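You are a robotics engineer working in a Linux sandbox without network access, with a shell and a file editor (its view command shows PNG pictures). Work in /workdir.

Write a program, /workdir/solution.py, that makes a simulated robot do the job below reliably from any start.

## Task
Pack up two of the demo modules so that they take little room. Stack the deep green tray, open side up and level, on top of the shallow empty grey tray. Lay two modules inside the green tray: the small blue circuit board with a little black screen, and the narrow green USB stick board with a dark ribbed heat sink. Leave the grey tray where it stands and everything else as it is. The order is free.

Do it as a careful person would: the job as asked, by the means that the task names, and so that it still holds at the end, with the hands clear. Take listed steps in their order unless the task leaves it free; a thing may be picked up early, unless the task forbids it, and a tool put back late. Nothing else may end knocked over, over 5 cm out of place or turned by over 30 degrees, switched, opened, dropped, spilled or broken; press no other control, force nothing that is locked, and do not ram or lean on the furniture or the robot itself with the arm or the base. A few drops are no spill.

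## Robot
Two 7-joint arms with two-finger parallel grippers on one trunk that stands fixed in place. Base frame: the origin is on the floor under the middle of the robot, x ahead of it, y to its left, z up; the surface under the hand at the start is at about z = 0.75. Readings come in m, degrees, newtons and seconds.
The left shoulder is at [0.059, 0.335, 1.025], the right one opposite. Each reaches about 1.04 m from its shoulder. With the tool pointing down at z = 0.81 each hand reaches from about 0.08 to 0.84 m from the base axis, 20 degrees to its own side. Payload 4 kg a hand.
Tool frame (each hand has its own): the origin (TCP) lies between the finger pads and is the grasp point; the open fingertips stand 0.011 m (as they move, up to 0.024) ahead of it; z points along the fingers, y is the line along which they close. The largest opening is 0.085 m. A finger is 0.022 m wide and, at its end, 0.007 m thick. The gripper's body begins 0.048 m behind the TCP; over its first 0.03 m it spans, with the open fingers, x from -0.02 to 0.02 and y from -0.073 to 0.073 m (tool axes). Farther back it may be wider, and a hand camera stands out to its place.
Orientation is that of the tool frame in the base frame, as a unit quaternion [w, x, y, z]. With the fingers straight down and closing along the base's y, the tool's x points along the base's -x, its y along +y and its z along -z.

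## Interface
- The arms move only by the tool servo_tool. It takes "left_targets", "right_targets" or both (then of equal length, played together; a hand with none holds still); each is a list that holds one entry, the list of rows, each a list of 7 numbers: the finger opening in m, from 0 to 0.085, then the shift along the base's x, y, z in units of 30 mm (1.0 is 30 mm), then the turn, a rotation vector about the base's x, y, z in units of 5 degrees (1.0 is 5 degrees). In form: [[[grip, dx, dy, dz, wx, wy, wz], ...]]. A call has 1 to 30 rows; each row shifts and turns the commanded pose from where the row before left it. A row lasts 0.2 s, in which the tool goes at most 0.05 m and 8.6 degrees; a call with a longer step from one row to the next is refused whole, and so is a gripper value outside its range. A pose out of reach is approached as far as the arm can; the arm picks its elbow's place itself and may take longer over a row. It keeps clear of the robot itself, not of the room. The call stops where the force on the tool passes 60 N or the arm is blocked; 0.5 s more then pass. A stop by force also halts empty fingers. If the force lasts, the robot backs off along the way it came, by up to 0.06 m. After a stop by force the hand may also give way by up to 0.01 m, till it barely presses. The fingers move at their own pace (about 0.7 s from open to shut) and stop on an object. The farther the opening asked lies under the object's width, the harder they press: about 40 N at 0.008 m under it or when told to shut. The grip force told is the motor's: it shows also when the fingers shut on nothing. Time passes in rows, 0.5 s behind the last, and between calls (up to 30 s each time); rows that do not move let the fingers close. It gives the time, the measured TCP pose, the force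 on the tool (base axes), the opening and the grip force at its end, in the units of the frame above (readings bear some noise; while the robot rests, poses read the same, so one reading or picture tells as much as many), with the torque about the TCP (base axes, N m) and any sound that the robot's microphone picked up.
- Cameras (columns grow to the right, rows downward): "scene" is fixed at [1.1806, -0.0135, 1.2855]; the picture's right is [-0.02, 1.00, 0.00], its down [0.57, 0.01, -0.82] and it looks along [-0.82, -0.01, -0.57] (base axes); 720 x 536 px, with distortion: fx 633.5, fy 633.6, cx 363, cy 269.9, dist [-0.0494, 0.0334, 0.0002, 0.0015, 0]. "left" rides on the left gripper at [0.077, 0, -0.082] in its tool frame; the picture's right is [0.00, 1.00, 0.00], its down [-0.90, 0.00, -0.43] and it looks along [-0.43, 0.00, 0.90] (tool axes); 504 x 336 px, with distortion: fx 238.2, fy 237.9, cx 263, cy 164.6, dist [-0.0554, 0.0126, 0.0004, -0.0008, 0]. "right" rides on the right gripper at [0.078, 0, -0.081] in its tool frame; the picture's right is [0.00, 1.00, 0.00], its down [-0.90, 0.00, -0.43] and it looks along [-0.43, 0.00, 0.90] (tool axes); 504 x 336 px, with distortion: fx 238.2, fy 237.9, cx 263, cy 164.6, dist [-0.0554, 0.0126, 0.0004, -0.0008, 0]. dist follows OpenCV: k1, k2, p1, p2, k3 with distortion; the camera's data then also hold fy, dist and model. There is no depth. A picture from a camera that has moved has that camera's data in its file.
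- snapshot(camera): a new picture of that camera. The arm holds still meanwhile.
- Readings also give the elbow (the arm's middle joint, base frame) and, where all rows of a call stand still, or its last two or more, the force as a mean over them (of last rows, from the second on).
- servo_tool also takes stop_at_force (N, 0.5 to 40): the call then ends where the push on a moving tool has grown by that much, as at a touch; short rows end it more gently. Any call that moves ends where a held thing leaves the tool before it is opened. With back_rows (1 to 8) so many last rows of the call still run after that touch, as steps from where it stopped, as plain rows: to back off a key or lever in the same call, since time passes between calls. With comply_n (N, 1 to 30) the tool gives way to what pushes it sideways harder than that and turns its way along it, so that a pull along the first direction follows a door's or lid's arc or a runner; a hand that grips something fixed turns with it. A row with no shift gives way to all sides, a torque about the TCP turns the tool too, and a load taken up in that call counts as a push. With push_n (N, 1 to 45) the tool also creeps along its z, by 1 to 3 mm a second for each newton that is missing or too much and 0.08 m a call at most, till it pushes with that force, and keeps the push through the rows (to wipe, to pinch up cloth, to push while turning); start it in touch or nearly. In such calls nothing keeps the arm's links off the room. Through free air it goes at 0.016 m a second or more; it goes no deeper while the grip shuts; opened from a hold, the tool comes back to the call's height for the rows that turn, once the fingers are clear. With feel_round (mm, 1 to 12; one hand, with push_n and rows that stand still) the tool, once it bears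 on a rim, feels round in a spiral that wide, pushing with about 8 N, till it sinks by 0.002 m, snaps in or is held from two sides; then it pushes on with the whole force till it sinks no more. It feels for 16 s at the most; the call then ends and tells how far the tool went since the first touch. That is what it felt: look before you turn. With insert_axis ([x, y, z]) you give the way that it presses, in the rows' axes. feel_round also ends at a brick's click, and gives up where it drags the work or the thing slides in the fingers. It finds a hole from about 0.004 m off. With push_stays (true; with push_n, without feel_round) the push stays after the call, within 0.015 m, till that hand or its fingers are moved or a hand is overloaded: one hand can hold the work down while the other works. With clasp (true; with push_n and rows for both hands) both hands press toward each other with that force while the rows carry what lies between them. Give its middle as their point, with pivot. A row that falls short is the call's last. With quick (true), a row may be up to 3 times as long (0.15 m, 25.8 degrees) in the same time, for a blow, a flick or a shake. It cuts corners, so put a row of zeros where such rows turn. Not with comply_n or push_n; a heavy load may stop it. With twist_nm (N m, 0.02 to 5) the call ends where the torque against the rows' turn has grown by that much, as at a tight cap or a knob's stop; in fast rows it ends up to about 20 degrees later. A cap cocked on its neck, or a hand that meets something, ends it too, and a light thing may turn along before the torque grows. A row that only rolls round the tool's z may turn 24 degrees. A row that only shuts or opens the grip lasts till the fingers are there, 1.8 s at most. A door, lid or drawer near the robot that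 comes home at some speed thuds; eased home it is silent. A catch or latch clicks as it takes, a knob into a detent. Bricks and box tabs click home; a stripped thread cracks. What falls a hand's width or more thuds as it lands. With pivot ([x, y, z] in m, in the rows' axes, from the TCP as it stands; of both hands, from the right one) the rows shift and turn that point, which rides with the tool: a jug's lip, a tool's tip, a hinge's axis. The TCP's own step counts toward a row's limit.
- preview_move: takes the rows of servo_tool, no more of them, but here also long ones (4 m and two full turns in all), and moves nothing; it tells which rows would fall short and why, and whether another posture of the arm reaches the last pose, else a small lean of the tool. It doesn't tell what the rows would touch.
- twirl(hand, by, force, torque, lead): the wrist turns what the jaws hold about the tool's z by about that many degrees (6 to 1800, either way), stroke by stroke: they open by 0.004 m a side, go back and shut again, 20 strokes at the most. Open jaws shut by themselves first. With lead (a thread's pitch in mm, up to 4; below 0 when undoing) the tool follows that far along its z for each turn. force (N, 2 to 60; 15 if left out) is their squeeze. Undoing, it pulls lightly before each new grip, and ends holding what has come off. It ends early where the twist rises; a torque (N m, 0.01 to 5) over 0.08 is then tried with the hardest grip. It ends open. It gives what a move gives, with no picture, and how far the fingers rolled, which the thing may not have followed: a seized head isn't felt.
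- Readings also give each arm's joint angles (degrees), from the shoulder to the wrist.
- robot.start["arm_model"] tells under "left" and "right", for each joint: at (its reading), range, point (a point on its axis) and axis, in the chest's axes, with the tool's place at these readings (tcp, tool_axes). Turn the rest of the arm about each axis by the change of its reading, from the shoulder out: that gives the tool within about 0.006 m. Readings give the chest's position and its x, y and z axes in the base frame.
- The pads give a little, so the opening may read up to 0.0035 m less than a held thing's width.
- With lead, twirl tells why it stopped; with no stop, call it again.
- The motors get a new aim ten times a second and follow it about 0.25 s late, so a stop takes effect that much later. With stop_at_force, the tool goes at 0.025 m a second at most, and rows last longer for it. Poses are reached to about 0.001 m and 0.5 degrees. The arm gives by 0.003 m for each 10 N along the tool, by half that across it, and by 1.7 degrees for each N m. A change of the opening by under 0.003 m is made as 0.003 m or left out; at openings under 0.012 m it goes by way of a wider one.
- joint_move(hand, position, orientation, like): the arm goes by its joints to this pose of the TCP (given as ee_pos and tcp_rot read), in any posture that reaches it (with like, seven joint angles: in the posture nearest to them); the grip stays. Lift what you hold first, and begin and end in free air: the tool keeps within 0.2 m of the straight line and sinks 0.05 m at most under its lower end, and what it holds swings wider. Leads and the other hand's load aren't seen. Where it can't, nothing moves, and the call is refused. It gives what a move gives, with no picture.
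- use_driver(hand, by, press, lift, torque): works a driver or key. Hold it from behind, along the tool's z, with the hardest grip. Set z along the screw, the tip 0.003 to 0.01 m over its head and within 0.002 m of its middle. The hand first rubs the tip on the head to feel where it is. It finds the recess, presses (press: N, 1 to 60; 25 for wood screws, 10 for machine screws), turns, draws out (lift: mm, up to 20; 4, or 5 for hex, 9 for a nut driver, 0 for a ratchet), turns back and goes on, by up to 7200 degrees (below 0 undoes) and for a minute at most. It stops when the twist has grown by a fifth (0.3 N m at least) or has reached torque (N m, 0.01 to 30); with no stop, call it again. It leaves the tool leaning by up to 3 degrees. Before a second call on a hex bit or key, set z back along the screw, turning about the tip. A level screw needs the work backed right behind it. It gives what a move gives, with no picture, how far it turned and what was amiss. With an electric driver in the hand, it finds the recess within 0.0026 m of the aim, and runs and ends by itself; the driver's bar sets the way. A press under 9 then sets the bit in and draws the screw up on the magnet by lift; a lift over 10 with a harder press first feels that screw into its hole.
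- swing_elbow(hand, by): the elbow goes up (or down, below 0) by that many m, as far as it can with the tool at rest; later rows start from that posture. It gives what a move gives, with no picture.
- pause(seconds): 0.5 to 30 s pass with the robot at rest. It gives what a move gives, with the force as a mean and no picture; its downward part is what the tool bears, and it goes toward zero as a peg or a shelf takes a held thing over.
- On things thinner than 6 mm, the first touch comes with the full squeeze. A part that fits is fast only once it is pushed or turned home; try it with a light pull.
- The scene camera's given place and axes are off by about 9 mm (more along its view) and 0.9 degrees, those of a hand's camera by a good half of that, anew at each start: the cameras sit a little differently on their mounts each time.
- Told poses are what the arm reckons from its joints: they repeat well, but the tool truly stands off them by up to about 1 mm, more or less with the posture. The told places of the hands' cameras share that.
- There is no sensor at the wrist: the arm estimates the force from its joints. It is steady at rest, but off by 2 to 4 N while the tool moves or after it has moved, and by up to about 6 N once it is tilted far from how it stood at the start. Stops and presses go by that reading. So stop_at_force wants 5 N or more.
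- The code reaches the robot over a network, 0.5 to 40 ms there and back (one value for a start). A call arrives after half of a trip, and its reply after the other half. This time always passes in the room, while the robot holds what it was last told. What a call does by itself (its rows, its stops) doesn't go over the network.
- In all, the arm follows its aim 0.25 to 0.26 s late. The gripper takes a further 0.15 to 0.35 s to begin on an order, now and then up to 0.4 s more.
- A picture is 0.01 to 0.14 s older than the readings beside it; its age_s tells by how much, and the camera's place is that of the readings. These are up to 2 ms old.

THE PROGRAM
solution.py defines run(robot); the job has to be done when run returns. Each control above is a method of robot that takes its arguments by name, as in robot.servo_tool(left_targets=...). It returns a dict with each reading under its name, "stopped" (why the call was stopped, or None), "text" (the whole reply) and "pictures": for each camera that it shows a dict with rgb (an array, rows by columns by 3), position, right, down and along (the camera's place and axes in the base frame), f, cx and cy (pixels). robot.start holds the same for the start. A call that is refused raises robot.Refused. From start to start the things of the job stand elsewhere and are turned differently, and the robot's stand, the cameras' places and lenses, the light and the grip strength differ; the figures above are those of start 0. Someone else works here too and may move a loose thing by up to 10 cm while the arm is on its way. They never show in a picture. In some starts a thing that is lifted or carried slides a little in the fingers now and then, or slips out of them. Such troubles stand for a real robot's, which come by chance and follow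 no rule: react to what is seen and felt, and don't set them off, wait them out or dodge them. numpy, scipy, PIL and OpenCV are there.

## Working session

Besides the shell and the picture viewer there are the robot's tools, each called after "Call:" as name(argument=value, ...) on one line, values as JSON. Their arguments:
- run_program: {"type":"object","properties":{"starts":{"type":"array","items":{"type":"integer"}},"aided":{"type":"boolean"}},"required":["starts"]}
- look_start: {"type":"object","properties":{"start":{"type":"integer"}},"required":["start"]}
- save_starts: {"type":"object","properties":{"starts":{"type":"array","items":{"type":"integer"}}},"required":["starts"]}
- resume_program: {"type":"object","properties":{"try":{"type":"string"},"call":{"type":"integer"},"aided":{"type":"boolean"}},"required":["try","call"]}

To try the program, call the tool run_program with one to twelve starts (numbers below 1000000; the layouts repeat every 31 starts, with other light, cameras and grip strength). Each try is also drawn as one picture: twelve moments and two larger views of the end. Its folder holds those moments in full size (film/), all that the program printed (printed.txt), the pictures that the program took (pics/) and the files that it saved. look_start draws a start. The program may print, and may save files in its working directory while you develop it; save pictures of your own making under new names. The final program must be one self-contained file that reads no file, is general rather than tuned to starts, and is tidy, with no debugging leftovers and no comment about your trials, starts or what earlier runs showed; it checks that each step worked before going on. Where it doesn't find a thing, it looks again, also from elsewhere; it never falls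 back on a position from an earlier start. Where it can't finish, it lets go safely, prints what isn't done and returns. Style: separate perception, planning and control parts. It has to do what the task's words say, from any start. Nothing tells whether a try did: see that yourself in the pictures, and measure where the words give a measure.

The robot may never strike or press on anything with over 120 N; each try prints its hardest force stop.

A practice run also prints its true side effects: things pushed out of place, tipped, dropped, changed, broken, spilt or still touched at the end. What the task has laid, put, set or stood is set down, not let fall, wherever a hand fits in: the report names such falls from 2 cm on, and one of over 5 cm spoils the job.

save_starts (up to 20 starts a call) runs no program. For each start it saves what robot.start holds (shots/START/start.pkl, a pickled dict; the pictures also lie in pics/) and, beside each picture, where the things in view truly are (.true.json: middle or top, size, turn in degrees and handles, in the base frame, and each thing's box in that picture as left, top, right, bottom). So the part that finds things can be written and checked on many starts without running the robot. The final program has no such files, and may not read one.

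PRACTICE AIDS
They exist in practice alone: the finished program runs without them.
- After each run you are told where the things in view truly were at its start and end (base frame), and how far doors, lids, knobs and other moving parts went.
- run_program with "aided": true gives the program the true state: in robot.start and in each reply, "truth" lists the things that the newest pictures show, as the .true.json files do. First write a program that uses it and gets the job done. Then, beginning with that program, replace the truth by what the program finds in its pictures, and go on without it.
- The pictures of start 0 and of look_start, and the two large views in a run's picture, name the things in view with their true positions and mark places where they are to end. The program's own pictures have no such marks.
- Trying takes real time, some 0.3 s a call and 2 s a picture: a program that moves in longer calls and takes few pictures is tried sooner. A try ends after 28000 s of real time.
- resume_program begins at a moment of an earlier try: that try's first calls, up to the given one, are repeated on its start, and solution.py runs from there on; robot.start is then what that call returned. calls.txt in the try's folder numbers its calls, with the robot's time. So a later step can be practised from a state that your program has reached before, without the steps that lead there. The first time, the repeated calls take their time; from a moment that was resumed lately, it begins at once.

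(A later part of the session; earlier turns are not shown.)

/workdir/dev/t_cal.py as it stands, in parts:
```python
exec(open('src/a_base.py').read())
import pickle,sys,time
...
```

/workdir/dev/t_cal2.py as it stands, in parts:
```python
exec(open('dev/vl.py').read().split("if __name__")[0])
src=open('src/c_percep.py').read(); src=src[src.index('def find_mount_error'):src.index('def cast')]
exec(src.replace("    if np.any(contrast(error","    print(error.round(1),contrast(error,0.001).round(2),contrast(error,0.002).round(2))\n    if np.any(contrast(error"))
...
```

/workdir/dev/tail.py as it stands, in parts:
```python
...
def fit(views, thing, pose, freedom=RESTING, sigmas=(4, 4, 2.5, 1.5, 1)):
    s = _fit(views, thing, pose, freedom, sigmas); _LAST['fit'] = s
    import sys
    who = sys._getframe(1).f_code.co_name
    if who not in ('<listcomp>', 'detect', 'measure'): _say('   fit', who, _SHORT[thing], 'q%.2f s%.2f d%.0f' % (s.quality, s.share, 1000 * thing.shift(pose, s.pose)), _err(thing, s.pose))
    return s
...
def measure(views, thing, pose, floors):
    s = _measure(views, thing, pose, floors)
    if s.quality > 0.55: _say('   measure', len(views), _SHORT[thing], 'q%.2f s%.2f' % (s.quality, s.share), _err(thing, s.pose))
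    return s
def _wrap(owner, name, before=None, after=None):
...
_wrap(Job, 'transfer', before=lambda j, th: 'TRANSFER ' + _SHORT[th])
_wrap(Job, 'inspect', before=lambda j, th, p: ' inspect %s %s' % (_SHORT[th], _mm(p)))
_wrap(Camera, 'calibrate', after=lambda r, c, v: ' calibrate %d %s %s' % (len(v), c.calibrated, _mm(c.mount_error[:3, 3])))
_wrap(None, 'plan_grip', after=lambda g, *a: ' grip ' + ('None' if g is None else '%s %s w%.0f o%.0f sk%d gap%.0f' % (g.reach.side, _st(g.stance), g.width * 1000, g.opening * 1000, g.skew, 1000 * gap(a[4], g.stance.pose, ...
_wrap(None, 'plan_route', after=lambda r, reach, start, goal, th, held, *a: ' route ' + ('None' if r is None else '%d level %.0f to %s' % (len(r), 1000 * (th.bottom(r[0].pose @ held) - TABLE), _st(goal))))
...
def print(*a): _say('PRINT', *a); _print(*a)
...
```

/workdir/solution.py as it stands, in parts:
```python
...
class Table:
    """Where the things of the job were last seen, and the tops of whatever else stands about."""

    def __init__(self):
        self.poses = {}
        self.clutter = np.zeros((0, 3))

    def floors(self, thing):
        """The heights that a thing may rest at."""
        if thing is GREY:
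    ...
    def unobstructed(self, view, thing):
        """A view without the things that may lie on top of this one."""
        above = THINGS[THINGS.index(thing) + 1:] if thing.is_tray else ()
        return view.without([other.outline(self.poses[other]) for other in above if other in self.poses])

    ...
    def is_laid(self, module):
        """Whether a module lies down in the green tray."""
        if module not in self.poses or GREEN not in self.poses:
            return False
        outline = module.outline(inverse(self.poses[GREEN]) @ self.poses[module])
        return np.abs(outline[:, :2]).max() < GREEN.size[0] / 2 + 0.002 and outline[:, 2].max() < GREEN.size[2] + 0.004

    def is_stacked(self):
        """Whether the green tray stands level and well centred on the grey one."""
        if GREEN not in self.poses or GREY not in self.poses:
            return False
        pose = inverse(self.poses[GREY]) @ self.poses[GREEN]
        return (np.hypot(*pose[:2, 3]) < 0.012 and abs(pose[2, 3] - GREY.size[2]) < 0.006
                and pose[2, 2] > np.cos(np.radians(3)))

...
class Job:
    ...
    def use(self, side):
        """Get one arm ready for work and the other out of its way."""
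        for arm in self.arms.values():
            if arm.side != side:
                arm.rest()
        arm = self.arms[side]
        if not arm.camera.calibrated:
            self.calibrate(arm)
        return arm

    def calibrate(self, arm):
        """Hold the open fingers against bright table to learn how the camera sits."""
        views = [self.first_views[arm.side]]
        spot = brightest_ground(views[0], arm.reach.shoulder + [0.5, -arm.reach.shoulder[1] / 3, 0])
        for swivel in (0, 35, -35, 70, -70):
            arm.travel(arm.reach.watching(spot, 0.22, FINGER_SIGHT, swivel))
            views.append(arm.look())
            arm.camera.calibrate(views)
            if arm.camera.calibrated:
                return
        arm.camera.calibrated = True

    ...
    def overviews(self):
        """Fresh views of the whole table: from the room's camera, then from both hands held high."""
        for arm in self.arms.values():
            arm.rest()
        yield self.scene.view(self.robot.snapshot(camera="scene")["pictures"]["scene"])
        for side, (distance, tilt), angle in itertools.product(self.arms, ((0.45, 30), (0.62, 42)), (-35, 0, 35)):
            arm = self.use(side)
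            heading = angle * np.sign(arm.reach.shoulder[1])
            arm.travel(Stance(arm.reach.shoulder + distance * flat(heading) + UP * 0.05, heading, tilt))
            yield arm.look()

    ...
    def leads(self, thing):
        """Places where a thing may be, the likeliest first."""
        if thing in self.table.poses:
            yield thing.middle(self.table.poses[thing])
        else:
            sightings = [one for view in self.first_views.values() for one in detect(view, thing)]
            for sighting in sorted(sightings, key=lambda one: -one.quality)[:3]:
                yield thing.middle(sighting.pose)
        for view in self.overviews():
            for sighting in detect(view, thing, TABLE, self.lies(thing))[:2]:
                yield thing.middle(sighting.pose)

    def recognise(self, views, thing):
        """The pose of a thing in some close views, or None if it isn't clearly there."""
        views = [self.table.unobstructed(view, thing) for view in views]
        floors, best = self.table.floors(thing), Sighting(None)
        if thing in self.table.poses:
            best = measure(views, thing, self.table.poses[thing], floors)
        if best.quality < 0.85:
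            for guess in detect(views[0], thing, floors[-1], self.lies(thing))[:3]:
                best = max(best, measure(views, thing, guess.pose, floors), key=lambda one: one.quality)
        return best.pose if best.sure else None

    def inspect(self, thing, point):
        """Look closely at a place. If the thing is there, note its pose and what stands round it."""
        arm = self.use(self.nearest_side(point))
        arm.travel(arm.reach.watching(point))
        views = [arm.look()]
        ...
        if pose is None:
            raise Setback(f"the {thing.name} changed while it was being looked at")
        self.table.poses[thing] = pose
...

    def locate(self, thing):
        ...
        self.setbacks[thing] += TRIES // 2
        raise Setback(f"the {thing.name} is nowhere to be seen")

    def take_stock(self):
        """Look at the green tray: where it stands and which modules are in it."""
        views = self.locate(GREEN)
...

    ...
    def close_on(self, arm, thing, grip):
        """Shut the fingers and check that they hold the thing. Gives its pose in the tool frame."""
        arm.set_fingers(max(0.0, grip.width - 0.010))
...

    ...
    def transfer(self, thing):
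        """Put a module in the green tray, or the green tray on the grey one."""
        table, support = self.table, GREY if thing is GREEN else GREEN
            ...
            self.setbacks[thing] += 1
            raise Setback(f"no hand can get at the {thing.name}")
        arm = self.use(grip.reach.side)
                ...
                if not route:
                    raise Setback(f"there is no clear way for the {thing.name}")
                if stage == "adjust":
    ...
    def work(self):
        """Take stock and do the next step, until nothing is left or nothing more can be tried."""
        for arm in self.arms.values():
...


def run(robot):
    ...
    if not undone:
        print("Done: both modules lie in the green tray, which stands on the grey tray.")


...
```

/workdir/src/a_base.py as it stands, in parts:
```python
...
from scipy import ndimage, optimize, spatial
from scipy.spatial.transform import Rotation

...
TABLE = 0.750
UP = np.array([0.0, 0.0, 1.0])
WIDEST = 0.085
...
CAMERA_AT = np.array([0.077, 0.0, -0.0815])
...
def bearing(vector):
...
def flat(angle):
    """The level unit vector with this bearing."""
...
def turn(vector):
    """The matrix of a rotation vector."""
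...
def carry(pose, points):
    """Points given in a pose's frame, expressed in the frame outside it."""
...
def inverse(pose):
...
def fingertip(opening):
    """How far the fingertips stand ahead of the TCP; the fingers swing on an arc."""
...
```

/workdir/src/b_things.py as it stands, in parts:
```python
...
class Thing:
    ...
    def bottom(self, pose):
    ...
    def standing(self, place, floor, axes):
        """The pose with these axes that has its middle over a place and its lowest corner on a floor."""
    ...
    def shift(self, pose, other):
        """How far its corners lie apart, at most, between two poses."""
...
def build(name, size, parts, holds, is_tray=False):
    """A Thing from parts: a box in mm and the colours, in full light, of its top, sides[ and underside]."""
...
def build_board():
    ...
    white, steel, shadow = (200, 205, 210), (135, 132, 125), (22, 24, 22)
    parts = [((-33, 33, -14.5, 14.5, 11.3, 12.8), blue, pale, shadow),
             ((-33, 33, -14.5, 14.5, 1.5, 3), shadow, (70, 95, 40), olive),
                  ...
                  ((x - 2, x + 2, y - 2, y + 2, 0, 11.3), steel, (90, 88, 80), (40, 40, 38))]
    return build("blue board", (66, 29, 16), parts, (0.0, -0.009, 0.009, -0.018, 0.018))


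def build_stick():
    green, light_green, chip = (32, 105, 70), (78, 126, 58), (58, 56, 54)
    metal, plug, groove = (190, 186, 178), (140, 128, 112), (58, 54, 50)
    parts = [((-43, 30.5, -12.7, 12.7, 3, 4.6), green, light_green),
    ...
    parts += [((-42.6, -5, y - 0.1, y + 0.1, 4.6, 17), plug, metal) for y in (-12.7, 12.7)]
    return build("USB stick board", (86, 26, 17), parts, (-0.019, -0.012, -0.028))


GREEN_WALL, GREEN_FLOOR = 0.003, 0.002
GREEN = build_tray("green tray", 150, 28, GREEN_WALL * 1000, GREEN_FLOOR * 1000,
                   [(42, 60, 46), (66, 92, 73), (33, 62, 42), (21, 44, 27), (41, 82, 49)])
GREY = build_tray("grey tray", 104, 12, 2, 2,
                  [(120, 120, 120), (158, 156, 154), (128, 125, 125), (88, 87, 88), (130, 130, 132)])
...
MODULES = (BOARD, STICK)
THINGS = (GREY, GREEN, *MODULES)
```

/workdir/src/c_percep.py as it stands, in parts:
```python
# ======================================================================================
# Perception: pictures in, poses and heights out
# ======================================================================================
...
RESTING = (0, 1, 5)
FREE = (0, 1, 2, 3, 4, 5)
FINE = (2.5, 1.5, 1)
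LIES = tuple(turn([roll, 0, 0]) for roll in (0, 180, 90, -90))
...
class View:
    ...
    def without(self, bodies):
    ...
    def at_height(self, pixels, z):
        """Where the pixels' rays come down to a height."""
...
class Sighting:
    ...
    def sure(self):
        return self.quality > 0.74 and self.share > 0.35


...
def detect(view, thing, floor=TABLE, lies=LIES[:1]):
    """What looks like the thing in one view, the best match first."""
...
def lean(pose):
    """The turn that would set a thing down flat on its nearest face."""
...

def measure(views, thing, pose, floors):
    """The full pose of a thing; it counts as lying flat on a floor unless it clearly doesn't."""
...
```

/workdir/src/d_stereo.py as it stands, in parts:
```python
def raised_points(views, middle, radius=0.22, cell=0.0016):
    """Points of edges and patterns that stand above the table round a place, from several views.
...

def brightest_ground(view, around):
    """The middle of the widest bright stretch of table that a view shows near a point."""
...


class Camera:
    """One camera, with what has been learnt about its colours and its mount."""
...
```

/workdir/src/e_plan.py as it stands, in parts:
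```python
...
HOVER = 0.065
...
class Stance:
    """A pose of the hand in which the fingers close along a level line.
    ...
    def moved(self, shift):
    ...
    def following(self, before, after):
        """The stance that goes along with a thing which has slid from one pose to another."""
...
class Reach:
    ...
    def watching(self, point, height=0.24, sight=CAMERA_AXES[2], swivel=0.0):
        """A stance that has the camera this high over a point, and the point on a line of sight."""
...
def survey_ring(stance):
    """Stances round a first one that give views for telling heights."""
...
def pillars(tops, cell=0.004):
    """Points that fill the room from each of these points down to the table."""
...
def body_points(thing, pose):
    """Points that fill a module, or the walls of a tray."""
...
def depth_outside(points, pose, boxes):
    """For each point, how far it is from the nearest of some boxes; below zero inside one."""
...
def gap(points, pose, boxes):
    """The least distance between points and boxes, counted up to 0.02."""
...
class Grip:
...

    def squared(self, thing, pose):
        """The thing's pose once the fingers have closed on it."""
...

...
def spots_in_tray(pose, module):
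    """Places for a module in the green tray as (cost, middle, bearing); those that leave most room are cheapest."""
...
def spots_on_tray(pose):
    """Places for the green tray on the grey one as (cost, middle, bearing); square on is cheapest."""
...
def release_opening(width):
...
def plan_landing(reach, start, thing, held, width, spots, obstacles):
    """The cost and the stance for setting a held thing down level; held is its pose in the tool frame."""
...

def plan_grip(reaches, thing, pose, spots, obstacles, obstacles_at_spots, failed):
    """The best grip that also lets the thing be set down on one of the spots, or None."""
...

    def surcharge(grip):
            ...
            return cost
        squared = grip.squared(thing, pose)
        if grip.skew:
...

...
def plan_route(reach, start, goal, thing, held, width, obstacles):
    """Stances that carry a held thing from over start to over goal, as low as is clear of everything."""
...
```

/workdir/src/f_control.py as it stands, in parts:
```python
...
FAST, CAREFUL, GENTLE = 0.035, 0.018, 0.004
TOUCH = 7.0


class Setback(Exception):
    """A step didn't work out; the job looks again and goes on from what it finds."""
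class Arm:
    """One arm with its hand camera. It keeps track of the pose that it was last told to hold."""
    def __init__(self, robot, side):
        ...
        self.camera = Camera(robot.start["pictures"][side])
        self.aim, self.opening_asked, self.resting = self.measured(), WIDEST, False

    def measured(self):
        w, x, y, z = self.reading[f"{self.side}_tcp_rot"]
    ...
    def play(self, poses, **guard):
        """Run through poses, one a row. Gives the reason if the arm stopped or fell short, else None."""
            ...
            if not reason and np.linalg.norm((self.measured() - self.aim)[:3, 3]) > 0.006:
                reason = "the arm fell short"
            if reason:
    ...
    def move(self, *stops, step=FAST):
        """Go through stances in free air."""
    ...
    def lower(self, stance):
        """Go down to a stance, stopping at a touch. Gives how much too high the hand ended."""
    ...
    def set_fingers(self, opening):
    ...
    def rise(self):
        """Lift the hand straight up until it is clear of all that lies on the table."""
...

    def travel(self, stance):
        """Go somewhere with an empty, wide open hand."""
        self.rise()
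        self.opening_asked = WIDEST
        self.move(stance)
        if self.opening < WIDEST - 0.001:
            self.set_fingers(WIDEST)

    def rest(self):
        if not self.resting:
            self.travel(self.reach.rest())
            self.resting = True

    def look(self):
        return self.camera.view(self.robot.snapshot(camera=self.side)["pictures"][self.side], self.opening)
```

```bash
cd /workdir && python3 - <<'E'
s=open('src/b_things.py').read()
old=s[s.index("    parts = [((-33, 33, -14.5, 14.5, 11.3"):s.index('    return build("blue board"')]
s=s.replace(old,'''    parts = [((-32.5, 32.5, -14.3, 14.3, 12.4, 14), blue, pale, shadow),
             ((-32.5, 32.5, -14.3, 14.3, 1.5, 3), shadow, (70, 95, 40), olive),
             ((-26, 26, -10, 13, 3, 12.4), shadow, shadow),
             ((-35.5, -30, -4, 7, 3.5, 5), (70, 68, 70), (70, 68, 70)),
             ((-11.7, 14.2, -11.3, 11.3, 14, 15.4), black, black),
             ((-15.2, 15, -12.1, 12.1, 14, 15.3), steel, shadow),
             ((18.3, 27.1, -4.4, 4.4, 14, 16.5), (150, 140, 120), steel)]
    parts += [((-25.5, -20.1, y - 1.7, y + 1.7, 14, 15.7), (195, 188, 175), white) for y in (-6.5, 0, 6.5)]
    for x, y in itertools.product((-28.6, 28.6), (-10.7, 10.7)):
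        parts += [((x - 3, x + 3, y - 3, y + 3, 13.9, 14.1), white, white),
                  ((x - 0.9, x + 0.9, y - 0.9, y + 0.9, 13.9, 14.2), shadow, shadow),
                  ((x - 2, x + 2, y - 2, y + 2, 0, 12.4), steel, (90, 88, 80), (40, 40, 38))]
''')
old=s[s.index("    metal, plug, groove"):s.index('    return build("USB stick board"')]
s=s.replace(old,'''    metal, plug, groove = (190, 186, 178), (140, 128, 112), (78, 73, 68)
    parts = [((-43, 30, -12.7, 12.7, 3.5, 5.1), green, light_green),
             ((30, 43, -6, 6, 4, 7), plug, plug),
             ((-40, -12, -11, 11, 0, 3.5), metal, metal),
             ((12, 22, -5.5, 5.5, 0.5, 3.5), chip, chip),
             ((-5.5, 7.3, -7, 7, 4.6, 5.7), (180, 182, 155), metal),
             ((-42.8, -5.5, -12, 12, 5.1, 9), groove, metal)]
    parts += [((26.1, 28.9, y - 1.4, y + 1.4, 4.6, 5.5), (170, 175, 160), metal) for y in (-5.7, 5.7)]
    parts += [((-42.8, -5.5, y - 0.8, y + 0.8, 9, 17.5), (145, 140, 132), (130, 124, 116))
              for y in np.linspace(-11.4, 11.4, 6)]
    parts += [((-42.8, -5.5, y - 0.1, y + 0.1, 5.1, 17.5), plug, metal) for y in (-12.3, 12.3)]
''')
open('src/b_things.py','w').write(s)

s=open('src/c_percep.py').read()
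old=s[s.index("def measure("):]
s=s.replace(old,'''def plainest(thing, plain, free):
    """Of a fit that kept height and lean and one that didn't, the second only if it is clearly better."""
    apart, better = (0.005, 0.004) if thing.is_tray else (0.013, 0.02)
    return free if thing.shift(plain.pose, free.pose) > apart and free.quality > plain.quality + better else plain


def measure(views, thing, pose, floors_at):
    """The full pose of a thing; floors_at gives the heights that it may rest on at a place."""
    free = fit(views, thing, pose, FREE)
    middle, axes = thing.middle(free.pose), turn(lean(free.pose)) @ free.pose[:3, :3]
    resting = min((thing.standing(middle, floor, axes) for floor in floors_at(thing, middle)),
                  key=lambda one: abs(thing.middle(one)[2] - middle[2]))
    return plainest(thing, fit(views, thing, resting, sigmas=FINE), free)
''')
s=s.replace("self.quality > 0.74 and self.share > 0.35","self.quality > 0.72 and self.share > 0.35")
open('src/c_percep.py','w').write(s)

s=open('src/d_stereo.py').read()
s=s.replace("def brightest_ground",'''def lumps(points, around, count=4):
    """The middles and bearings of the groups of points that are small enough for a module, nearest first."""
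    if len(points) == 0:
        return []
    tree = spatial.KDTree(points[:, :2])
    labels = csgraph.connected_components(tree.sparse_distance_matrix(tree, 0.008), directed=False)[1]
    found = []
    for group in (points[labels == label, :2] for label in np.unique(labels)):
        if len(group) >= 15:
            axes = np.linalg.eigh(np.cov(group.T))[1]
            spans = group @ axes
            if np.all(np.ptp(spans, axis=0) < [0.05, 0.11]):
                found.append((axes @ (spans.min(axis=0) + spans.max(axis=0)) / 2, bearing(axes[:, 1])))
    return sorted(found, key=lambda lump: np.linalg.norm(lump[0] - around[:2]))[:count]


def detect_tumbled(view, module, points, around, floors_at):
    """What looks like a module, lying any way up, where something stands above the table."""
    sightings = []
    for (middle, yaw), lie, flip, slide in itertools.product(lumps(points, around), LIES, (0, 180), (0, -0.02, 0.02)):
        place = middle + slide * flat(yaw)[:2]
        pose = module.standing(place, floors_at(module, place)[0], turn(UP * (yaw + flip)) @ lie)
        sightings.append(fit([view], module, pose, sigmas=(4, 4, 2)))
    return sorted(sightings, key=lambda one: -one.quality)


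def brightest_ground''')
open('src/d_stereo.py','w').write(s)
s=open('src/a_base.py').read()
s=s.replace("from scipy.spatial.transform","from scipy.sparse import csgraph\nfrom scipy.spatial.transform")
open('src/a_base.py','w').write(s)

s=open('src/f_control.py').read()
s=s.replace("TOUCH = 7.0\n",'TOUCH = 7.0\nFELL_SHORT = "the arm fell short"\n').replace('reason = "the arm fell short"','reason = FELL_SHORT')
s=s.replace("WIDEST, False\n","WIDEST, False\n        self.easy_posture = None\n")
old=s[s.index("    def travel("):s.index("    def look(")]
s=s.replace(old,'''    def travel(self, stance):
        """Go somewhere with an empty, wide open hand."""
        self.rise()
        self.opening_asked = WIDEST
        try:
            self.move(stance)
        except Setback as setback:
            if str(setback) != FELL_SHORT or self.easy_posture is None:
                raise
            self.unwind()
            self.move(stance)
        if self.opening < WIDEST - 0.001:
            self.set_fingers(WIDEST)

    def unwind(self):
        """Get out of a posture that has a joint at its end, by way of the resting place."""
        self.play([self.stance.moved(UP * 0.02 * count).pose for count in range(1, 5)])
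        rest = self.reach.rest()
        x, y, z, w = Rotation.from_matrix(rest.axes).as_quat().tolist()
        try:
            self.reading = self.robot.joint_move(hand=self.side, position=rest.position.tolist(),
                                                 orientation=[w, x, y, z], like=self.easy_posture)
        except self.robot.Refused as refusal:
            raise Setback(str(refusal)) from refusal
        self.aim = self.measured()

    def rest(self):
        if not self.resting:
            self.travel(self.reach.rest())
            self.resting = True
            self.easy_posture = self.easy_posture or list(self.reading[f"{self.side}_joint angles"])

''')
open('src/f_control.py','w').write(s)
E
cat > src/g_job.py <<'E'


# ======================================================================================
# The job: what is known of the table, and the steps with their checks
# ======================================================================================

ROUNDS = 18
FINGER_SIGHT = np.array([0.0, 0.0, fingertip(WIDEST)]) - CAMERA_AT


class Stuck(Setback):
    """A step can't be done as things stand; the other steps come first."""


class Table:
    """Where the things of the job were last seen, and the tops of whatever else stands about."""

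    def __init__(self):
        self.poses = {}
        self.lost = {}
        self.clutter = np.zeros((0, 3))

    def load(self, thing):
        """A thing and what goes along with it."""
        return [thing] + [module for module in MODULES if thing is GREEN and self.is_laid(module)]

    def note(self, thing, pose):
        change = pose @ inverse(self.poses.get(thing, pose))
        self.poses.update({one: change @ self.poses.get(one, pose) for one in self.load(thing)})

    def lose(self, module):
        self.lost[module] = module.middle(self.poses.pop(module)) * [1, 1, 0] + UP * (TABLE + 0.01)

    def floors_at(self, thing, place):
        """The heights that a thing may rest on at a place."""
        if thing is GREEN:
            return [TABLE, TABLE + GREY.size[2]]
        if thing in MODULES and GREEN in self.poses:
            floor = carry(self.poses[GREEN], UP * GREEN_FLOOR)[2]
            if np.abs(carry(inverse(self.poses[GREEN]), [*place[:2], floor])).max() < GREEN.size[0] / 2:
                return [floor]
        return [TABLE]

    def unobstructed(self, view, thing):
        """A view without the things that may lie on top of this one."""
        above = THINGS[THINGS.index(thing) + 1:] if thing.is_tray else ()
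        return view.without([other.outline(self.poses[other]) for other in above if other in self.poses])

    def bodies(self, *left_out):
        return np.concatenate([np.zeros((0, 3))] + [body_points(thing, pose) for thing, pose in self.poses.items()
                                                    if thing not in left_out])

    def obstacles(self, *left_out):
        return np.concatenate([pillars(self.unexplained(self.clutter)), self.bodies(*left_out)])

    def unexplained(self, points):
        """The points that are neither in nor over a thing of the job."""
        for thing, pose in self.poses.items():
            column = np.add(thing.hull, [0, 0, 0, 0, -0.01, 0.01])
            points = points[depth_outside(points, pose, [column]) > 0.008]
        return points

    def add_survey(self, points, middle):
        kept = np.linalg.norm(self.clutter[:, :2] - middle[:2], axis=1) > 0.08
        self.clutter = self.unexplained(np.concatenate([self.clutter[kept], points]))

    def is_possible(self, thing, pose, points):
        """Whether a thing can be there: not inside another, and if it lies oddly, where something stands up."""
        if not TABLE - 0.012 < thing.bottom(pose) < TABLE + 0.06:
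            return False
        if thing.is_tray:
            return pose[2, 2] > 0.8
        usual = pose[2, 2] > 0.999 and thing.bottom(pose) < self.floors_at(thing, thing.middle(pose))[0] + 0.002
        stands_up = np.sum(depth_outside(points, pose, [thing.hull]) < 0.005) >= 20
        return (usual or stands_up) and gap(self.bodies(thing), pose, [thing.hull]) > -0.007

    def is_laid(self, module):
        """Whether a module lies down in the green tray."""
        if module not in self.poses or GREEN not in self.poses:
            return False
        outline = module.outline(inverse(self.poses[GREEN]) @ self.poses[module])
        return np.abs(outline[:, :2]).max() < GREEN.size[0] / 2 + 0.003 and outline[:, 2].max() < GREEN.size[2] + 0.004

    def is_stacked(self):
        """Whether the green tray stands level and well centred on the grey one."""
        if GREEN not in self.poses or GREY not in self.poses:
            return False
        pose = inverse(self.poses[GREY]) @ self.poses[GREEN]
        return (np.hypot(*pose[:2, 3]) < 0.012 and abs(pose[2, 3] - GREY.size[2]) < 0.006
                and pose[2, 2] > np.cos(np.radians(3)))

    def undone(self):
        return [module for module in MODULES if not self.is_laid(module)] + ([] if self.is_stacked() else [GREEN])

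    def destination(self, thing):
        """The spots where a thing may be set down, and the points that it must keep off there."""
        if thing is GREEN:
            return list(spots_on_tray(self.poses[GREY])), self.obstacles(GREY, *self.load(GREEN))
        return list(spots_in_tray(self.poses[GREEN], thing)), self.obstacles(thing)


class Search:
    """Finds the things with the cameras and keeps the table's record up to date."""

    def __init__(self, robot, table):
        self.robot, self.table = robot, table
        self.arms = {side: Arm(robot, side) for side in ("left", "right")}
        self.scene = Camera(robot.start["pictures"]["scene"])
        self.first_views = {side: arm.camera.view(robot.start["pictures"][side], arm.opening)
                            for side, arm in self.arms.items()}
        self.first_views["scene"] = self.scene.view(robot.start["pictures"]["scene"])

    def rest(self, but=None):
        for arm in self.arms.values():
            if arm.side != but:
                arm.rest()

    def use(self, side):
        """Get one arm ready for work and the other out of its way."""
        self.rest(but=side)
        if not self.arms[side].camera.calibrated:
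            self.calibrate(self.arms[side])
        return self.arms[side]

    def calibrate(self, arm):
        """Hold the open fingers against bright table to learn how the camera sits."""
        views = [self.first_views[arm.side]]
        spot = brightest_ground(views[0], arm.reach.shoulder + [0.5, -arm.reach.shoulder[1] / 3, 0])
        for swivel in (0, 35, -35, 70, -70):
            arm.travel(arm.reach.watching(spot, 0.22, FINGER_SIGHT, swivel))
            views.append(arm.look())
            arm.camera.calibrate(views)
            if arm.camera.calibrated:
                return
        arm.camera.calibrated = True

    def overviews(self):
        """Fresh views of the whole table: from the room's camera, then from both hands held high."""
        self.rest()
        yield self.scene.view(self.robot.snapshot(camera="scene")["pictures"]["scene"])
        for (distance, tilt), side, angle in itertools.product(((0.45, 30), (0.62, 42)), self.arms, (-35, 0, 35)):
            arm = self.use(side)
            heading = angle * np.sign(arm.reach.shoulder[1])
            arm.travel(Stance(arm.reach.shoulder + distance * flat(heading) + UP * 0.05, heading, tilt))
            yield arm.look()

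    def leads(self, thing):
        """Places where a thing may be, the likeliest first."""
        if thing in self.table.poses:
            yield thing.middle(self.table.poses[thing])
        elif thing in self.table.lost:
            yield self.table.lost[thing]
            yield from (self.table.lost[thing] + 0.11 * flat(angle) for angle in (90, 270, 180, 0))
        else:
            sightings = [one for view in self.first_views.values() for one in detect(view, thing)]
            yield from (thing.middle(one.pose) for one in sorted(sightings, key=lambda one: -one.quality)[:3])
        for view in self.overviews():
            sightings = detect(view, thing, TABLE, LIES[:2] if thing in self.table.lost else LIES[:1])
            possible = [one for one in sightings if gap(self.table.bodies(thing), one.pose, [thing.hull]) > -0.007]
            yield from (thing.middle(one.pose) for one in possible[:2])

    def recognise(self, views, thing, points, around):
        """The pose of a thing in some close views, or None if it isn't clearly there."""
        table = self.table
        views = [table.unobstructed(view, thing) for view in views]
        found = []

        def consider(guesses):
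            for guess in [one for one in guesses if table.is_possible(thing, one.pose, points)][:3]:
                sighting = measure(views, thing, guess.pose, table.floors_at)
                if sighting.sure and table.is_possible(thing, sighting.pose, points):
                    found.append(sighting)
            return any(sighting.quality > 0.85 for sighting in found)

        if thing in table.poses:
            sighting = measure(views, thing, table.poses[thing], table.floors_at)
            if sighting.quality > 0.6 and sighting.share > 0.35 and table.is_possible(thing, sighting.pose, points):
                if sighting.sure or thing.shift(sighting.pose, table.poses[thing]) < 0.012:
                    found.append(sighting)
        if not (consider([]) or consider(detect(views[0], thing, table.floors_at(thing, around)[0]))):
            if thing in table.lost and len(points):
                others = table.bodies(thing)
                apart = spatial.KDTree(others[:, :2]).query(points[:, :2])[0] > 0.006
                consider(detect_tumbled(views[0], thing, points[apart], around, table.floors_at))
        return max(found, key=lambda one: one.quality).pose if found else None

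    def inspect(self, thing, point):
        """Look closely at a place and note what stands there. Gives views and raised points if the thing does."""
        arm = self.use(min(self.arms.values(),
                           key=lambda one: np.linalg.norm(one.reach.shoulder - point) + 0.08 * one.resting).side)
        arm.travel(arm.reach.watching(point))
        views = [arm.look()]
        pose = self.recognise(views, thing, np.zeros((0, 3)), point)
        if pose is None and thing not in self.table.lost:
            return None
        if pose is not None:
            self.table.note(thing, pose)
            if np.linalg.norm((thing.middle(pose) - point)[:2]) > 0.03:
                point = thing.middle(pose)
                arm.travel(arm.reach.watching(point))
                views = [arm.look()]
        for stance in survey_ring(arm.stance):
            arm.move(stance)
            views.append(arm.look())
        points = raised_points(views, point)
        self.table.add_survey(points, point)
        measured = self.recognise(views, thing, points, point)
        if measured is None and pose is not None:
            raise Setback(f"the {thing.name} changed while it was being looked at")
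        if measured is not None:
            self.table.note(thing, measured)
            return views, points
        return None

    def locate(self, thing):
        """Find a thing, looking wherever it may be. Gives the close views of it and the raised points."""
        tried = []
        for point in self.leads(thing):
            within_reach = min(np.linalg.norm(arm.reach.shoulder - point) for arm in self.arms.values()) < 1.1
            if within_reach and all(np.linalg.norm((point - other)[:2]) > 0.05 for other in tried):
                tried.append(point)
                seen = self.inspect(thing, point)
                if seen:
                    return seen
        raise Stuck(f"the {thing.name} is nowhere to be seen")

    def take_stock(self):
        """Look at the green tray: where it stands and which modules are in it."""
        views, points = self.locate(GREEN)
        for module in MODULES:
            pose = self.recognise(views, module, points, GREEN.middle(self.table.poses[GREEN]))
            if pose is not None:
                self.table.note(module, pose)
            elif self.table.is_laid(module):
                self.table.lose(module)


class Handling:
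    """One try at putting a module in the green tray, or the green tray on the grey one."""

    def __init__(self, arm, table, thing, grip, failed_grips):
        self.arm, self.table, self.thing, self.grip, self.failed_grips = arm, table, thing, grip, failed_grips
        self.support = GREY if thing is GREEN else GREEN
        self.held, self.held_opening, self.trail = None, None, []

    @property
    def pose(self):
        return self.table.poses[self.thing]

    def fit(self, view, thing, freedom=RESTING):
        return fit([self.table.unobstructed(view, thing)], thing, self.table.poses[thing], freedom)

    def bad_grip(self, why):
        self.failed_grips.append(self.grip)
        return Setback(why)

    def move_in(self, *stops, step):
        try:
            self.arm.move(*stops, step=step)
        except Setback as setback:
            raise self.bad_grip(str(setback)) from setback

    def confirm(self, tolerance):
        """Check that the thing is still where it was, and keep the grip aimed at it."""
        seen = self.fit(self.arm.look(), self.thing)
        if seen.quality < 0.5 or self.thing.shift(self.pose, seen.pose) > tolerance:
            raise Setback(f"the {self.thing.name} is not where it was")
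        self.grip = replace(self.grip, stance=self.grip.stance.following(self.pose, seen.pose))
        self.table.note(self.thing, seen.pose)

    def approach(self):
        """Bring the open fingers down round the thing, looking on the way."""
        arm = self.arm
        arm.rise()
        arm.opening_asked = self.grip.opening
        self.move_in(self.grip.stance.at_height(max(TABLE + 0.11, self.grip.stance.position[2] + HOVER)), step=FAST)
        for height in (HOVER, self.thing.size[2] + 0.01):
            self.move_in(self.grip.stance.moved(UP * height), step=CAREFUL)
            self.confirm(0.012)
        self.move_in(self.grip.stance.at_height(arm.stance.position[2]), step=CAREFUL)
        if arm.lower(self.grip.stance) > 0.003:
            raise self.bad_grip(f"the hand touched something on its way to the {self.thing.name}")
        self.confirm(0.008)

    def close(self):
        """Shut the fingers and check that they hold the thing."""
        arm, grip = self.arm, self.grip
        arm.set_fingers(max(0.0, grip.width - 0.010))
        if not max(0.001, grip.width - 0.006) < arm.opening < grip.width + 0.008:
            raise self.bad_grip(f"the fingers didn't close well on the {self.thing.name}")
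        self.table.note(self.thing, grip.squared(self.pose))
        seen = self.fit(arm.look(), self.thing)
        if seen.quality > 0.5:
            self.table.note(self.thing, seen.pose)
        self.held, self.held_opening, self.trail = inverse(arm.aim) @ self.pose, arm.opening, [arm.stance]

    def is_holding(self):
        return self.held is not None and self.arm.opening > max(0.0008, self.held_opening - 0.0065)

    def bring(self, stops):
        """Carry the thing, then see how it sits in the fingers and whether its support has stayed put."""
        arm, table = self.arm, self.table
        try:
            arm.move(*stops, step=CAREFUL)
            self.trail += stops
        except Setback as setback:
            arm.set_fingers(arm.opening_asked)
            if self.is_holding() and "left the tool" not in str(setback):
                raise self.bad_grip(str(setback)) from setback
        finally:
            table.note(self.thing, arm.aim @ self.held)
        if not self.is_holding():
            raise Setback(f"the {self.thing.name} slipped out of the fingers")
        view = arm.look()
        seen = plainest(self.thing, self.fit(view, self.thing), self.fit(view, self.thing, FREE))
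        if seen.quality > 0.6:
            table.note(self.thing, seen.pose)
            self.held = inverse(arm.aim) @ seen.pose
        seen = self.fit(view, self.support)
        if seen.share > 0.5 and seen.quality < 0.55:
            raise Setback(f"the {self.support.name} is not where it was")
        if seen.share > 0.5 and seen.sure and self.support.shift(seen.pose, table.poses[self.support]) > 0.005:
            table.note(self.support, seen.pose)

    def deliver(self):
        """Lift the thing, carry it over its spot and set it down there, planning anew after each look."""
        arm, table, thing = self.arm, self.table, self.thing
        for leg in range(6):
            landing = plan_landing(arm.reach, arm.stance, thing, self.held, self.grip.width,
                                   *table.destination(thing))[1]
            if landing is None:
                break
            if leg > 0 and thing.shift(landing.at_height(arm.aim[2, 3]).pose @ self.held, self.pose) < 0.015:
                arm.move(landing.at_height(arm.aim[2, 3]), step=CAREFUL)
                return self.set_down(landing)
            route = plan_route(arm.reach, arm.stance, landing, thing, self.held, self.grip.width,
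                               table.obstacles(*table.load(thing)))
            if route is None:
                break
            self.bring(route[:1] if leg == 0 else route)
        raise self.bad_grip(f"there is no clear way for the {thing.name}")

    def set_down(self, stance):
        """Lower the thing until it bears on what is under it, and ease off."""
        arm = self.arm
        arm.move(stance.at_height(min(arm.aim[2, 3], stance.position[2] + 0.01)), step=CAREFUL / 2)
        arm.lower(stance.moved(-UP * (0.002 if self.thing.is_tray else 0.004)))
        self.table.note(self.thing, arm.measured() @ self.held)
        arm.move(arm.stance.moved(UP * 0.002))
        if not self.is_holding():
            raise Setback(f"the {self.thing.name} slipped out of the fingers")

    def put_back(self):
        """Return what is still held to where it came from; failing that, lower it where it is."""
        try:
            self.arm.move(self.arm.stance, *self.trail[:0:-1], step=CAREFUL)
            self.set_down(self.trail[0])
        except Setback:
            if self.is_holding():
                self.arm.lower(self.arm.stance.at_height(self.trail[0].position[2]))

    def run(self):
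        self.approach()
        try:
            self.close()
            self.deliver()
        except Setback:
            if self.is_holding():
                self.put_back()
            if not self.thing.is_tray:
                self.table.lose(self.thing)
            raise
        finally:
            self.arm.set_fingers(release_opening(self.grip.width) if self.held is not None else self.grip.opening)
            self.arm.rise()


class Job:
    def __init__(self, robot):
        self.table = Table()
        self.search = Search(robot, self.table)
        self.failed_grips = []

    def transfer(self, thing):
        """Put a module in the green tray, or the green tray on the grey one."""
        table, search = self.table, self.search
        if thing is not GREEN:
            search.locate(thing)
            if table.is_laid(thing):
                return
        elif GREY not in table.poses or np.linalg.norm((table.poses[GREY] - table.poses[GREEN])[:2, 3]) > 0.11:
            search.locate(GREY)
        grip = plan_grip([arm.reach for arm in search.arms.values()], thing, table.poses[thing],
                         table.obstacles(thing), *table.destination(thing), self.failed_grips)
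        if grip is None:
            raise Stuck(f"no hand can get at the {thing.name}")
        Handling(search.use(grip.reach.side), table, thing, grip, self.failed_grips).run()

    def work(self):
        """Take stock and do the next step, until nothing is left or nothing more can be tried."""
        times_stuck = dict.fromkeys(THINGS, 0)
        for count in range(ROUNDS + 1):
            thing = GREEN
            try:
                if count == 0:
                    self.search.rest()
                self.search.take_stock()
                hopeful = [one for one in self.table.undone() if times_stuck[one] < 3]
                if not hopeful or count == ROUNDS:
                    return
                thing = min(hopeful, key=times_stuck.get)
                self.transfer(thing)
            except Setback as setback:
                print(f"Setback: {setback}.")
                times_stuck[thing] += isinstance(setback, Stuck)
                if times_stuck[GREEN] > 3:
                    return

    def finish(self):
        """Take both hands out of the way and tell how the job stands."""
        for arm in self.search.arms.values():
            try:
                arm.rest()
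            except Setback as setback:
                print(f"The {arm.side} hand didn't get back to rest: {setback}.")
        undone = self.table.undone()
        for thing in undone:
            print(f"Not done: the {thing.name} is not {'on the grey' if thing is GREEN else 'in the green'} tray.")
        if not undone:
            print("Done: both modules lie in the green tray, which stands on the grey tray.")


def run(robot):
    job = Job(robot)
    job.work()
    job.finish()
E
python3 - <<'E'
s=open('/workdir/src/e_plan.py').read()
s=s.replace("def plan_grip(reaches, thing, pose, spots, obstacles, obstacles_at_spots, failed):","def plan_grip(reaches, thing, pose, obstacles, spots, obstacles_at_spots, failed):")
s=s.replace("def squared(self, thing, pose):","def squared(self, pose):").replace("grip.squared(thing, pose)","grip.squared(pose)")
open('/workdir/src/e_plan.py','w').write(s)
s=open('/workdir/dev/tail.py').read()
s=s.replace("_wrap(Job, 'inspect'","_wrap(Search, 'inspect'").replace("gap(a[4],","gap(a[3],")
s=s.replace("    if who not in ('<listcomp>', 'detect', 'measure'):","    if who == 'fit': who = sys._getframe(2).f_code.co_name + ('F' if freedom == FREE else '')\n    if who not in ('<listcomp>', 'detect', 'measure', 'detect_tumbled'):")
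s=s.replace("if s.quality > 0.55: _say","if s.quality > 0.6: _say")
open('/workdir/dev/tail.py','w').write(s)
E
dev/build.sh dev
```

```text
1551 solution.py
```

Call:
run_program(starts=[3,21,16], aided=true)

```text
start 3: the program ran to its end; ended at 234 s after 204 calls; force stops 0; side effects: none; picture: runs/012_start3/film.png
truly, at the start (base frame, m): green dice tray middle [0.612, 0.006, 0.764], turned 79.0 degrees; grey plate tray middle [0.497, -0.218, 0.756], turned -120.0 degrees; blue signer board middle [0.76, 0.024, 0.759], turned 84.0 degrees; green dice tray top [0.612, 0.006, 0.752], turned 169.0 degrees; green stick miner middle [0.619, 0.208, 0.758], turned 0.0 degrees; round power plug middle [0.809, -0.235, 0.755], turned 90.0 degrees; black touchscreen wallet middle [0.816, -0.137, 0.756], turned -169.0 degrees; orange opening pick middle [0.827, -0.104, 0.751], turned 176.0 degrees
truly, at the end (base frame, m): green dice tray middle [0.497, -0.215, 0.776], turned 61.0 degrees; grey plate tray middle [0.497, -0.218, 0.756], turned -120.0 degrees; blue signer board middle [0.531, -0.21, 0.772], turned 63.0 degrees; green dice tray top [0.497, -0.215, 0.764], turned 151.0 degrees; green stick miner middle [0.494, -0.188, 0.772], turned -25.0 degrees; spray bottle trigger middle [0.51, -0.738, 0.975], turned to -0.0 degrees (shut 0.0, open 20.0); grey signer memory card middle [0.518, -0.235, 0.768], turned -27.0 degrees; spray bottle middle [0.51, -0.775, 0.885], turned -90.0 degrees
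truly, parts that move: spray bottle trigger turns from 0 (shut) to 20 (open) degrees: -0 at the start, -0 to -0 on the way, -0 at the end; cased miner fan turns from 0 (shut) to 360 (open) degrees: 0 at the start, 0 to 0 on the way, 0 at the end; wallet on key slides from 0 (shut) to 1 (open) mm: -0 at the start, -0 to -0 on the way, -0 at the end; wallet ok key slides from 0 (shut) to 1 (open) mm: -0 at the start, -0 to -0 on the way, -0 at the end; touchscreen wallet side button slides from 0 (shut) to 0 (open) mm: -0 at the start, -0 to -0 on the way, -0 at the end; cased miner page button slides from 0 (shut) to 1 (open) mm: -0 at the start, -0 to -0 on the way, -0 at the end; signer select button slides from 0 (shut) to 0 (open) mm: -0 at the start, -0 to -0 on the way, -0 at the end; cased miner reset button slides from 0 (shut) to 1 (open) mm: -0 at the start, -0 to -0 on the way, -0 at the end
Setback: the green tray slipped out of the fingers.
Done: both modules lie in the green tray, which stands on the grey tray.

start 21: the program ran to its end; ended at 443 s after 340 calls; force stops 0; side effects: spray tipped; spray on the floor; spray was pushed out of place; dice tray was dropped, not set down; picture: runs/012_start21/film.png
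truly, at the start (base frame, m): green dice tray middle [0.704, 0.021, 0.764], turned -134.0 degrees; grey plate tray middle [0.755, -0.302, 0.756], turned 113.0 degrees; blue signer board middle [0.902, 0.128, 0.759], turned 81.0 degrees; green dice tray top [0.704, 0.021, 0.752], turned -44.0 degrees; green stick miner middle [0.719, 0.258, 0.758], turned 0.0 degrees; laminated guide board middle [0.907, 0.38, 0.752], turned 180.0 degrees
truly, at the end (base frame, m): green dice tray middle [0.756, -0.304, 0.776], turned -157.0 degrees; blue signer board middle [0.763, -0.327, 0.772], turned 22.0 degrees; green dice tray top [0.756, -0.304, 0.764], turned -67.0 degrees; green stick miner middle [0.743, -0.274, 0.772], turned -108.0 degrees
truly, parts that move: cased miner fan turns from 0 (shut) to 360 (open) degrees: 0 at the start, 0 to 0 on the way, 0 at the end; wallet on key slides from 0 (shut) to 1 (open) mm: -0 at the start, -0 to -0 on the way, -0 at the end; wallet ok key slides from 0 (shut) to 1 (open) mm: -0 at the start, -0 to -0 on the way, -0 at the end; signer select button slides from 0 (shut) to 0 (open) mm: -0 at the start, -0 to -0 on the way, -0 at the end; touchscreen wallet side button slides from 0 (shut) to 0 (open) mm: -0 at the start, -0 to -0 on the way, -0 at the end; cased miner reset button slides from 0 (shut) to 1 (open) mm: -0 at the start, -0 to -0 on the way, -0 at the end; signer b key slides from 0 (shut) to 0 (open) mm: -0 at the start, -0 to -0 on the way, -0 at the end; signer a key slides from 0 (shut) to 0 (open) mm: -0 at the start, -0 to -0 on the way, -0 at the end
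Setback: the USB stick board is not where it was.
Setback: the USB stick board slipped out of the fingers.
Setback: the USB stick board is nowhere to be seen.
Done: both modules lie in the green tray, which stands on the grey tray.

start 16: the program ran to its end; ended at 212 s after 159 calls; force stops 0; side effects: none; picture: runs/012_start16/film.png
truly, at the start (base frame, m): green dice tray middle [0.588, -0.058, 0.764], turned 120.0 degrees; grey plate tray middle [0.659, -0.309, 0.756], turned -108.0 degrees; blue signer board middle [0.924, 0.179, 0.759], turned -63.0 degrees; green dice tray top [0.588, -0.058, 0.752], turned -150.0 degrees; green stick miner middle [0.619, 0.158, 0.758], turned 0.0 degrees; black touchscreen wallet middle [0.816, -0.187, 0.756], turned -169.0 degrees; orange opening pick middle [0.827, -0.154, 0.751], turned 176.0 degrees; round power plug middle [0.809, -0.285, 0.755], turned 90.0 degrees; laminated guide board middle [0.807, 0.28, 0.752], turned 180.0 degrees
truly, at the end (base frame, m): green dice tray middle [0.66, -0.311, 0.776], turned 73.0 degrees; grey plate tray middle [0.659, -0.309, 0.756], turned -108.0 degrees; blue signer board middle [0.681, -0.315, 0.772], turned -106.0 degrees; green dice tray top [0.66, -0.311, 0.764], turned 163.0 degrees; green stick miner middle [0.632, -0.291, 0.772], turned -13.0 degrees; spray bottle trigger middle [0.51, -0.788, 0.975], turned to -0.0 degrees (shut 0.0, open 20.0)
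truly, parts that move: spray bottle trigger turns from 0 (shut) to 20 (open) degrees: -0 at the start, -0 to -0 on the way, -0 at the end; cased miner fan turns from 0 (shut) to 360 (open) degrees: 0 at the start, 0 to 0 on the way, 0 at the end; wallet on key slides from 0 (shut) to 1 (open) mm: -0 at the start, -0 to -0 on the way, -0 at the end; wallet ok key slides from 0 (shut) to 1 (open) mm: -0 at the start, -0 to -0 on the way, -0 at the end; touchscreen wallet side button slides from 0 (shut) to 0 (open) mm: -0 at the start, -0 to -0 on the way, -0 at the end; wallet down key slides from 0 (shut) to 1 (open) mm: -0 at the start, -0 to -0 on the way, -0 at the end; bare miner board fan turns from 0 (shut) to 360 (open) degrees: 0 at the start, 0 to 0 on the way, 0 at the end; cased miner page button slides from 0 (shut) to 1 (open) mm: -0 at the start, -0 to -0 on the way, -0 at the end
Done: both modules lie in the green tray, which stands on the grey tray.
```

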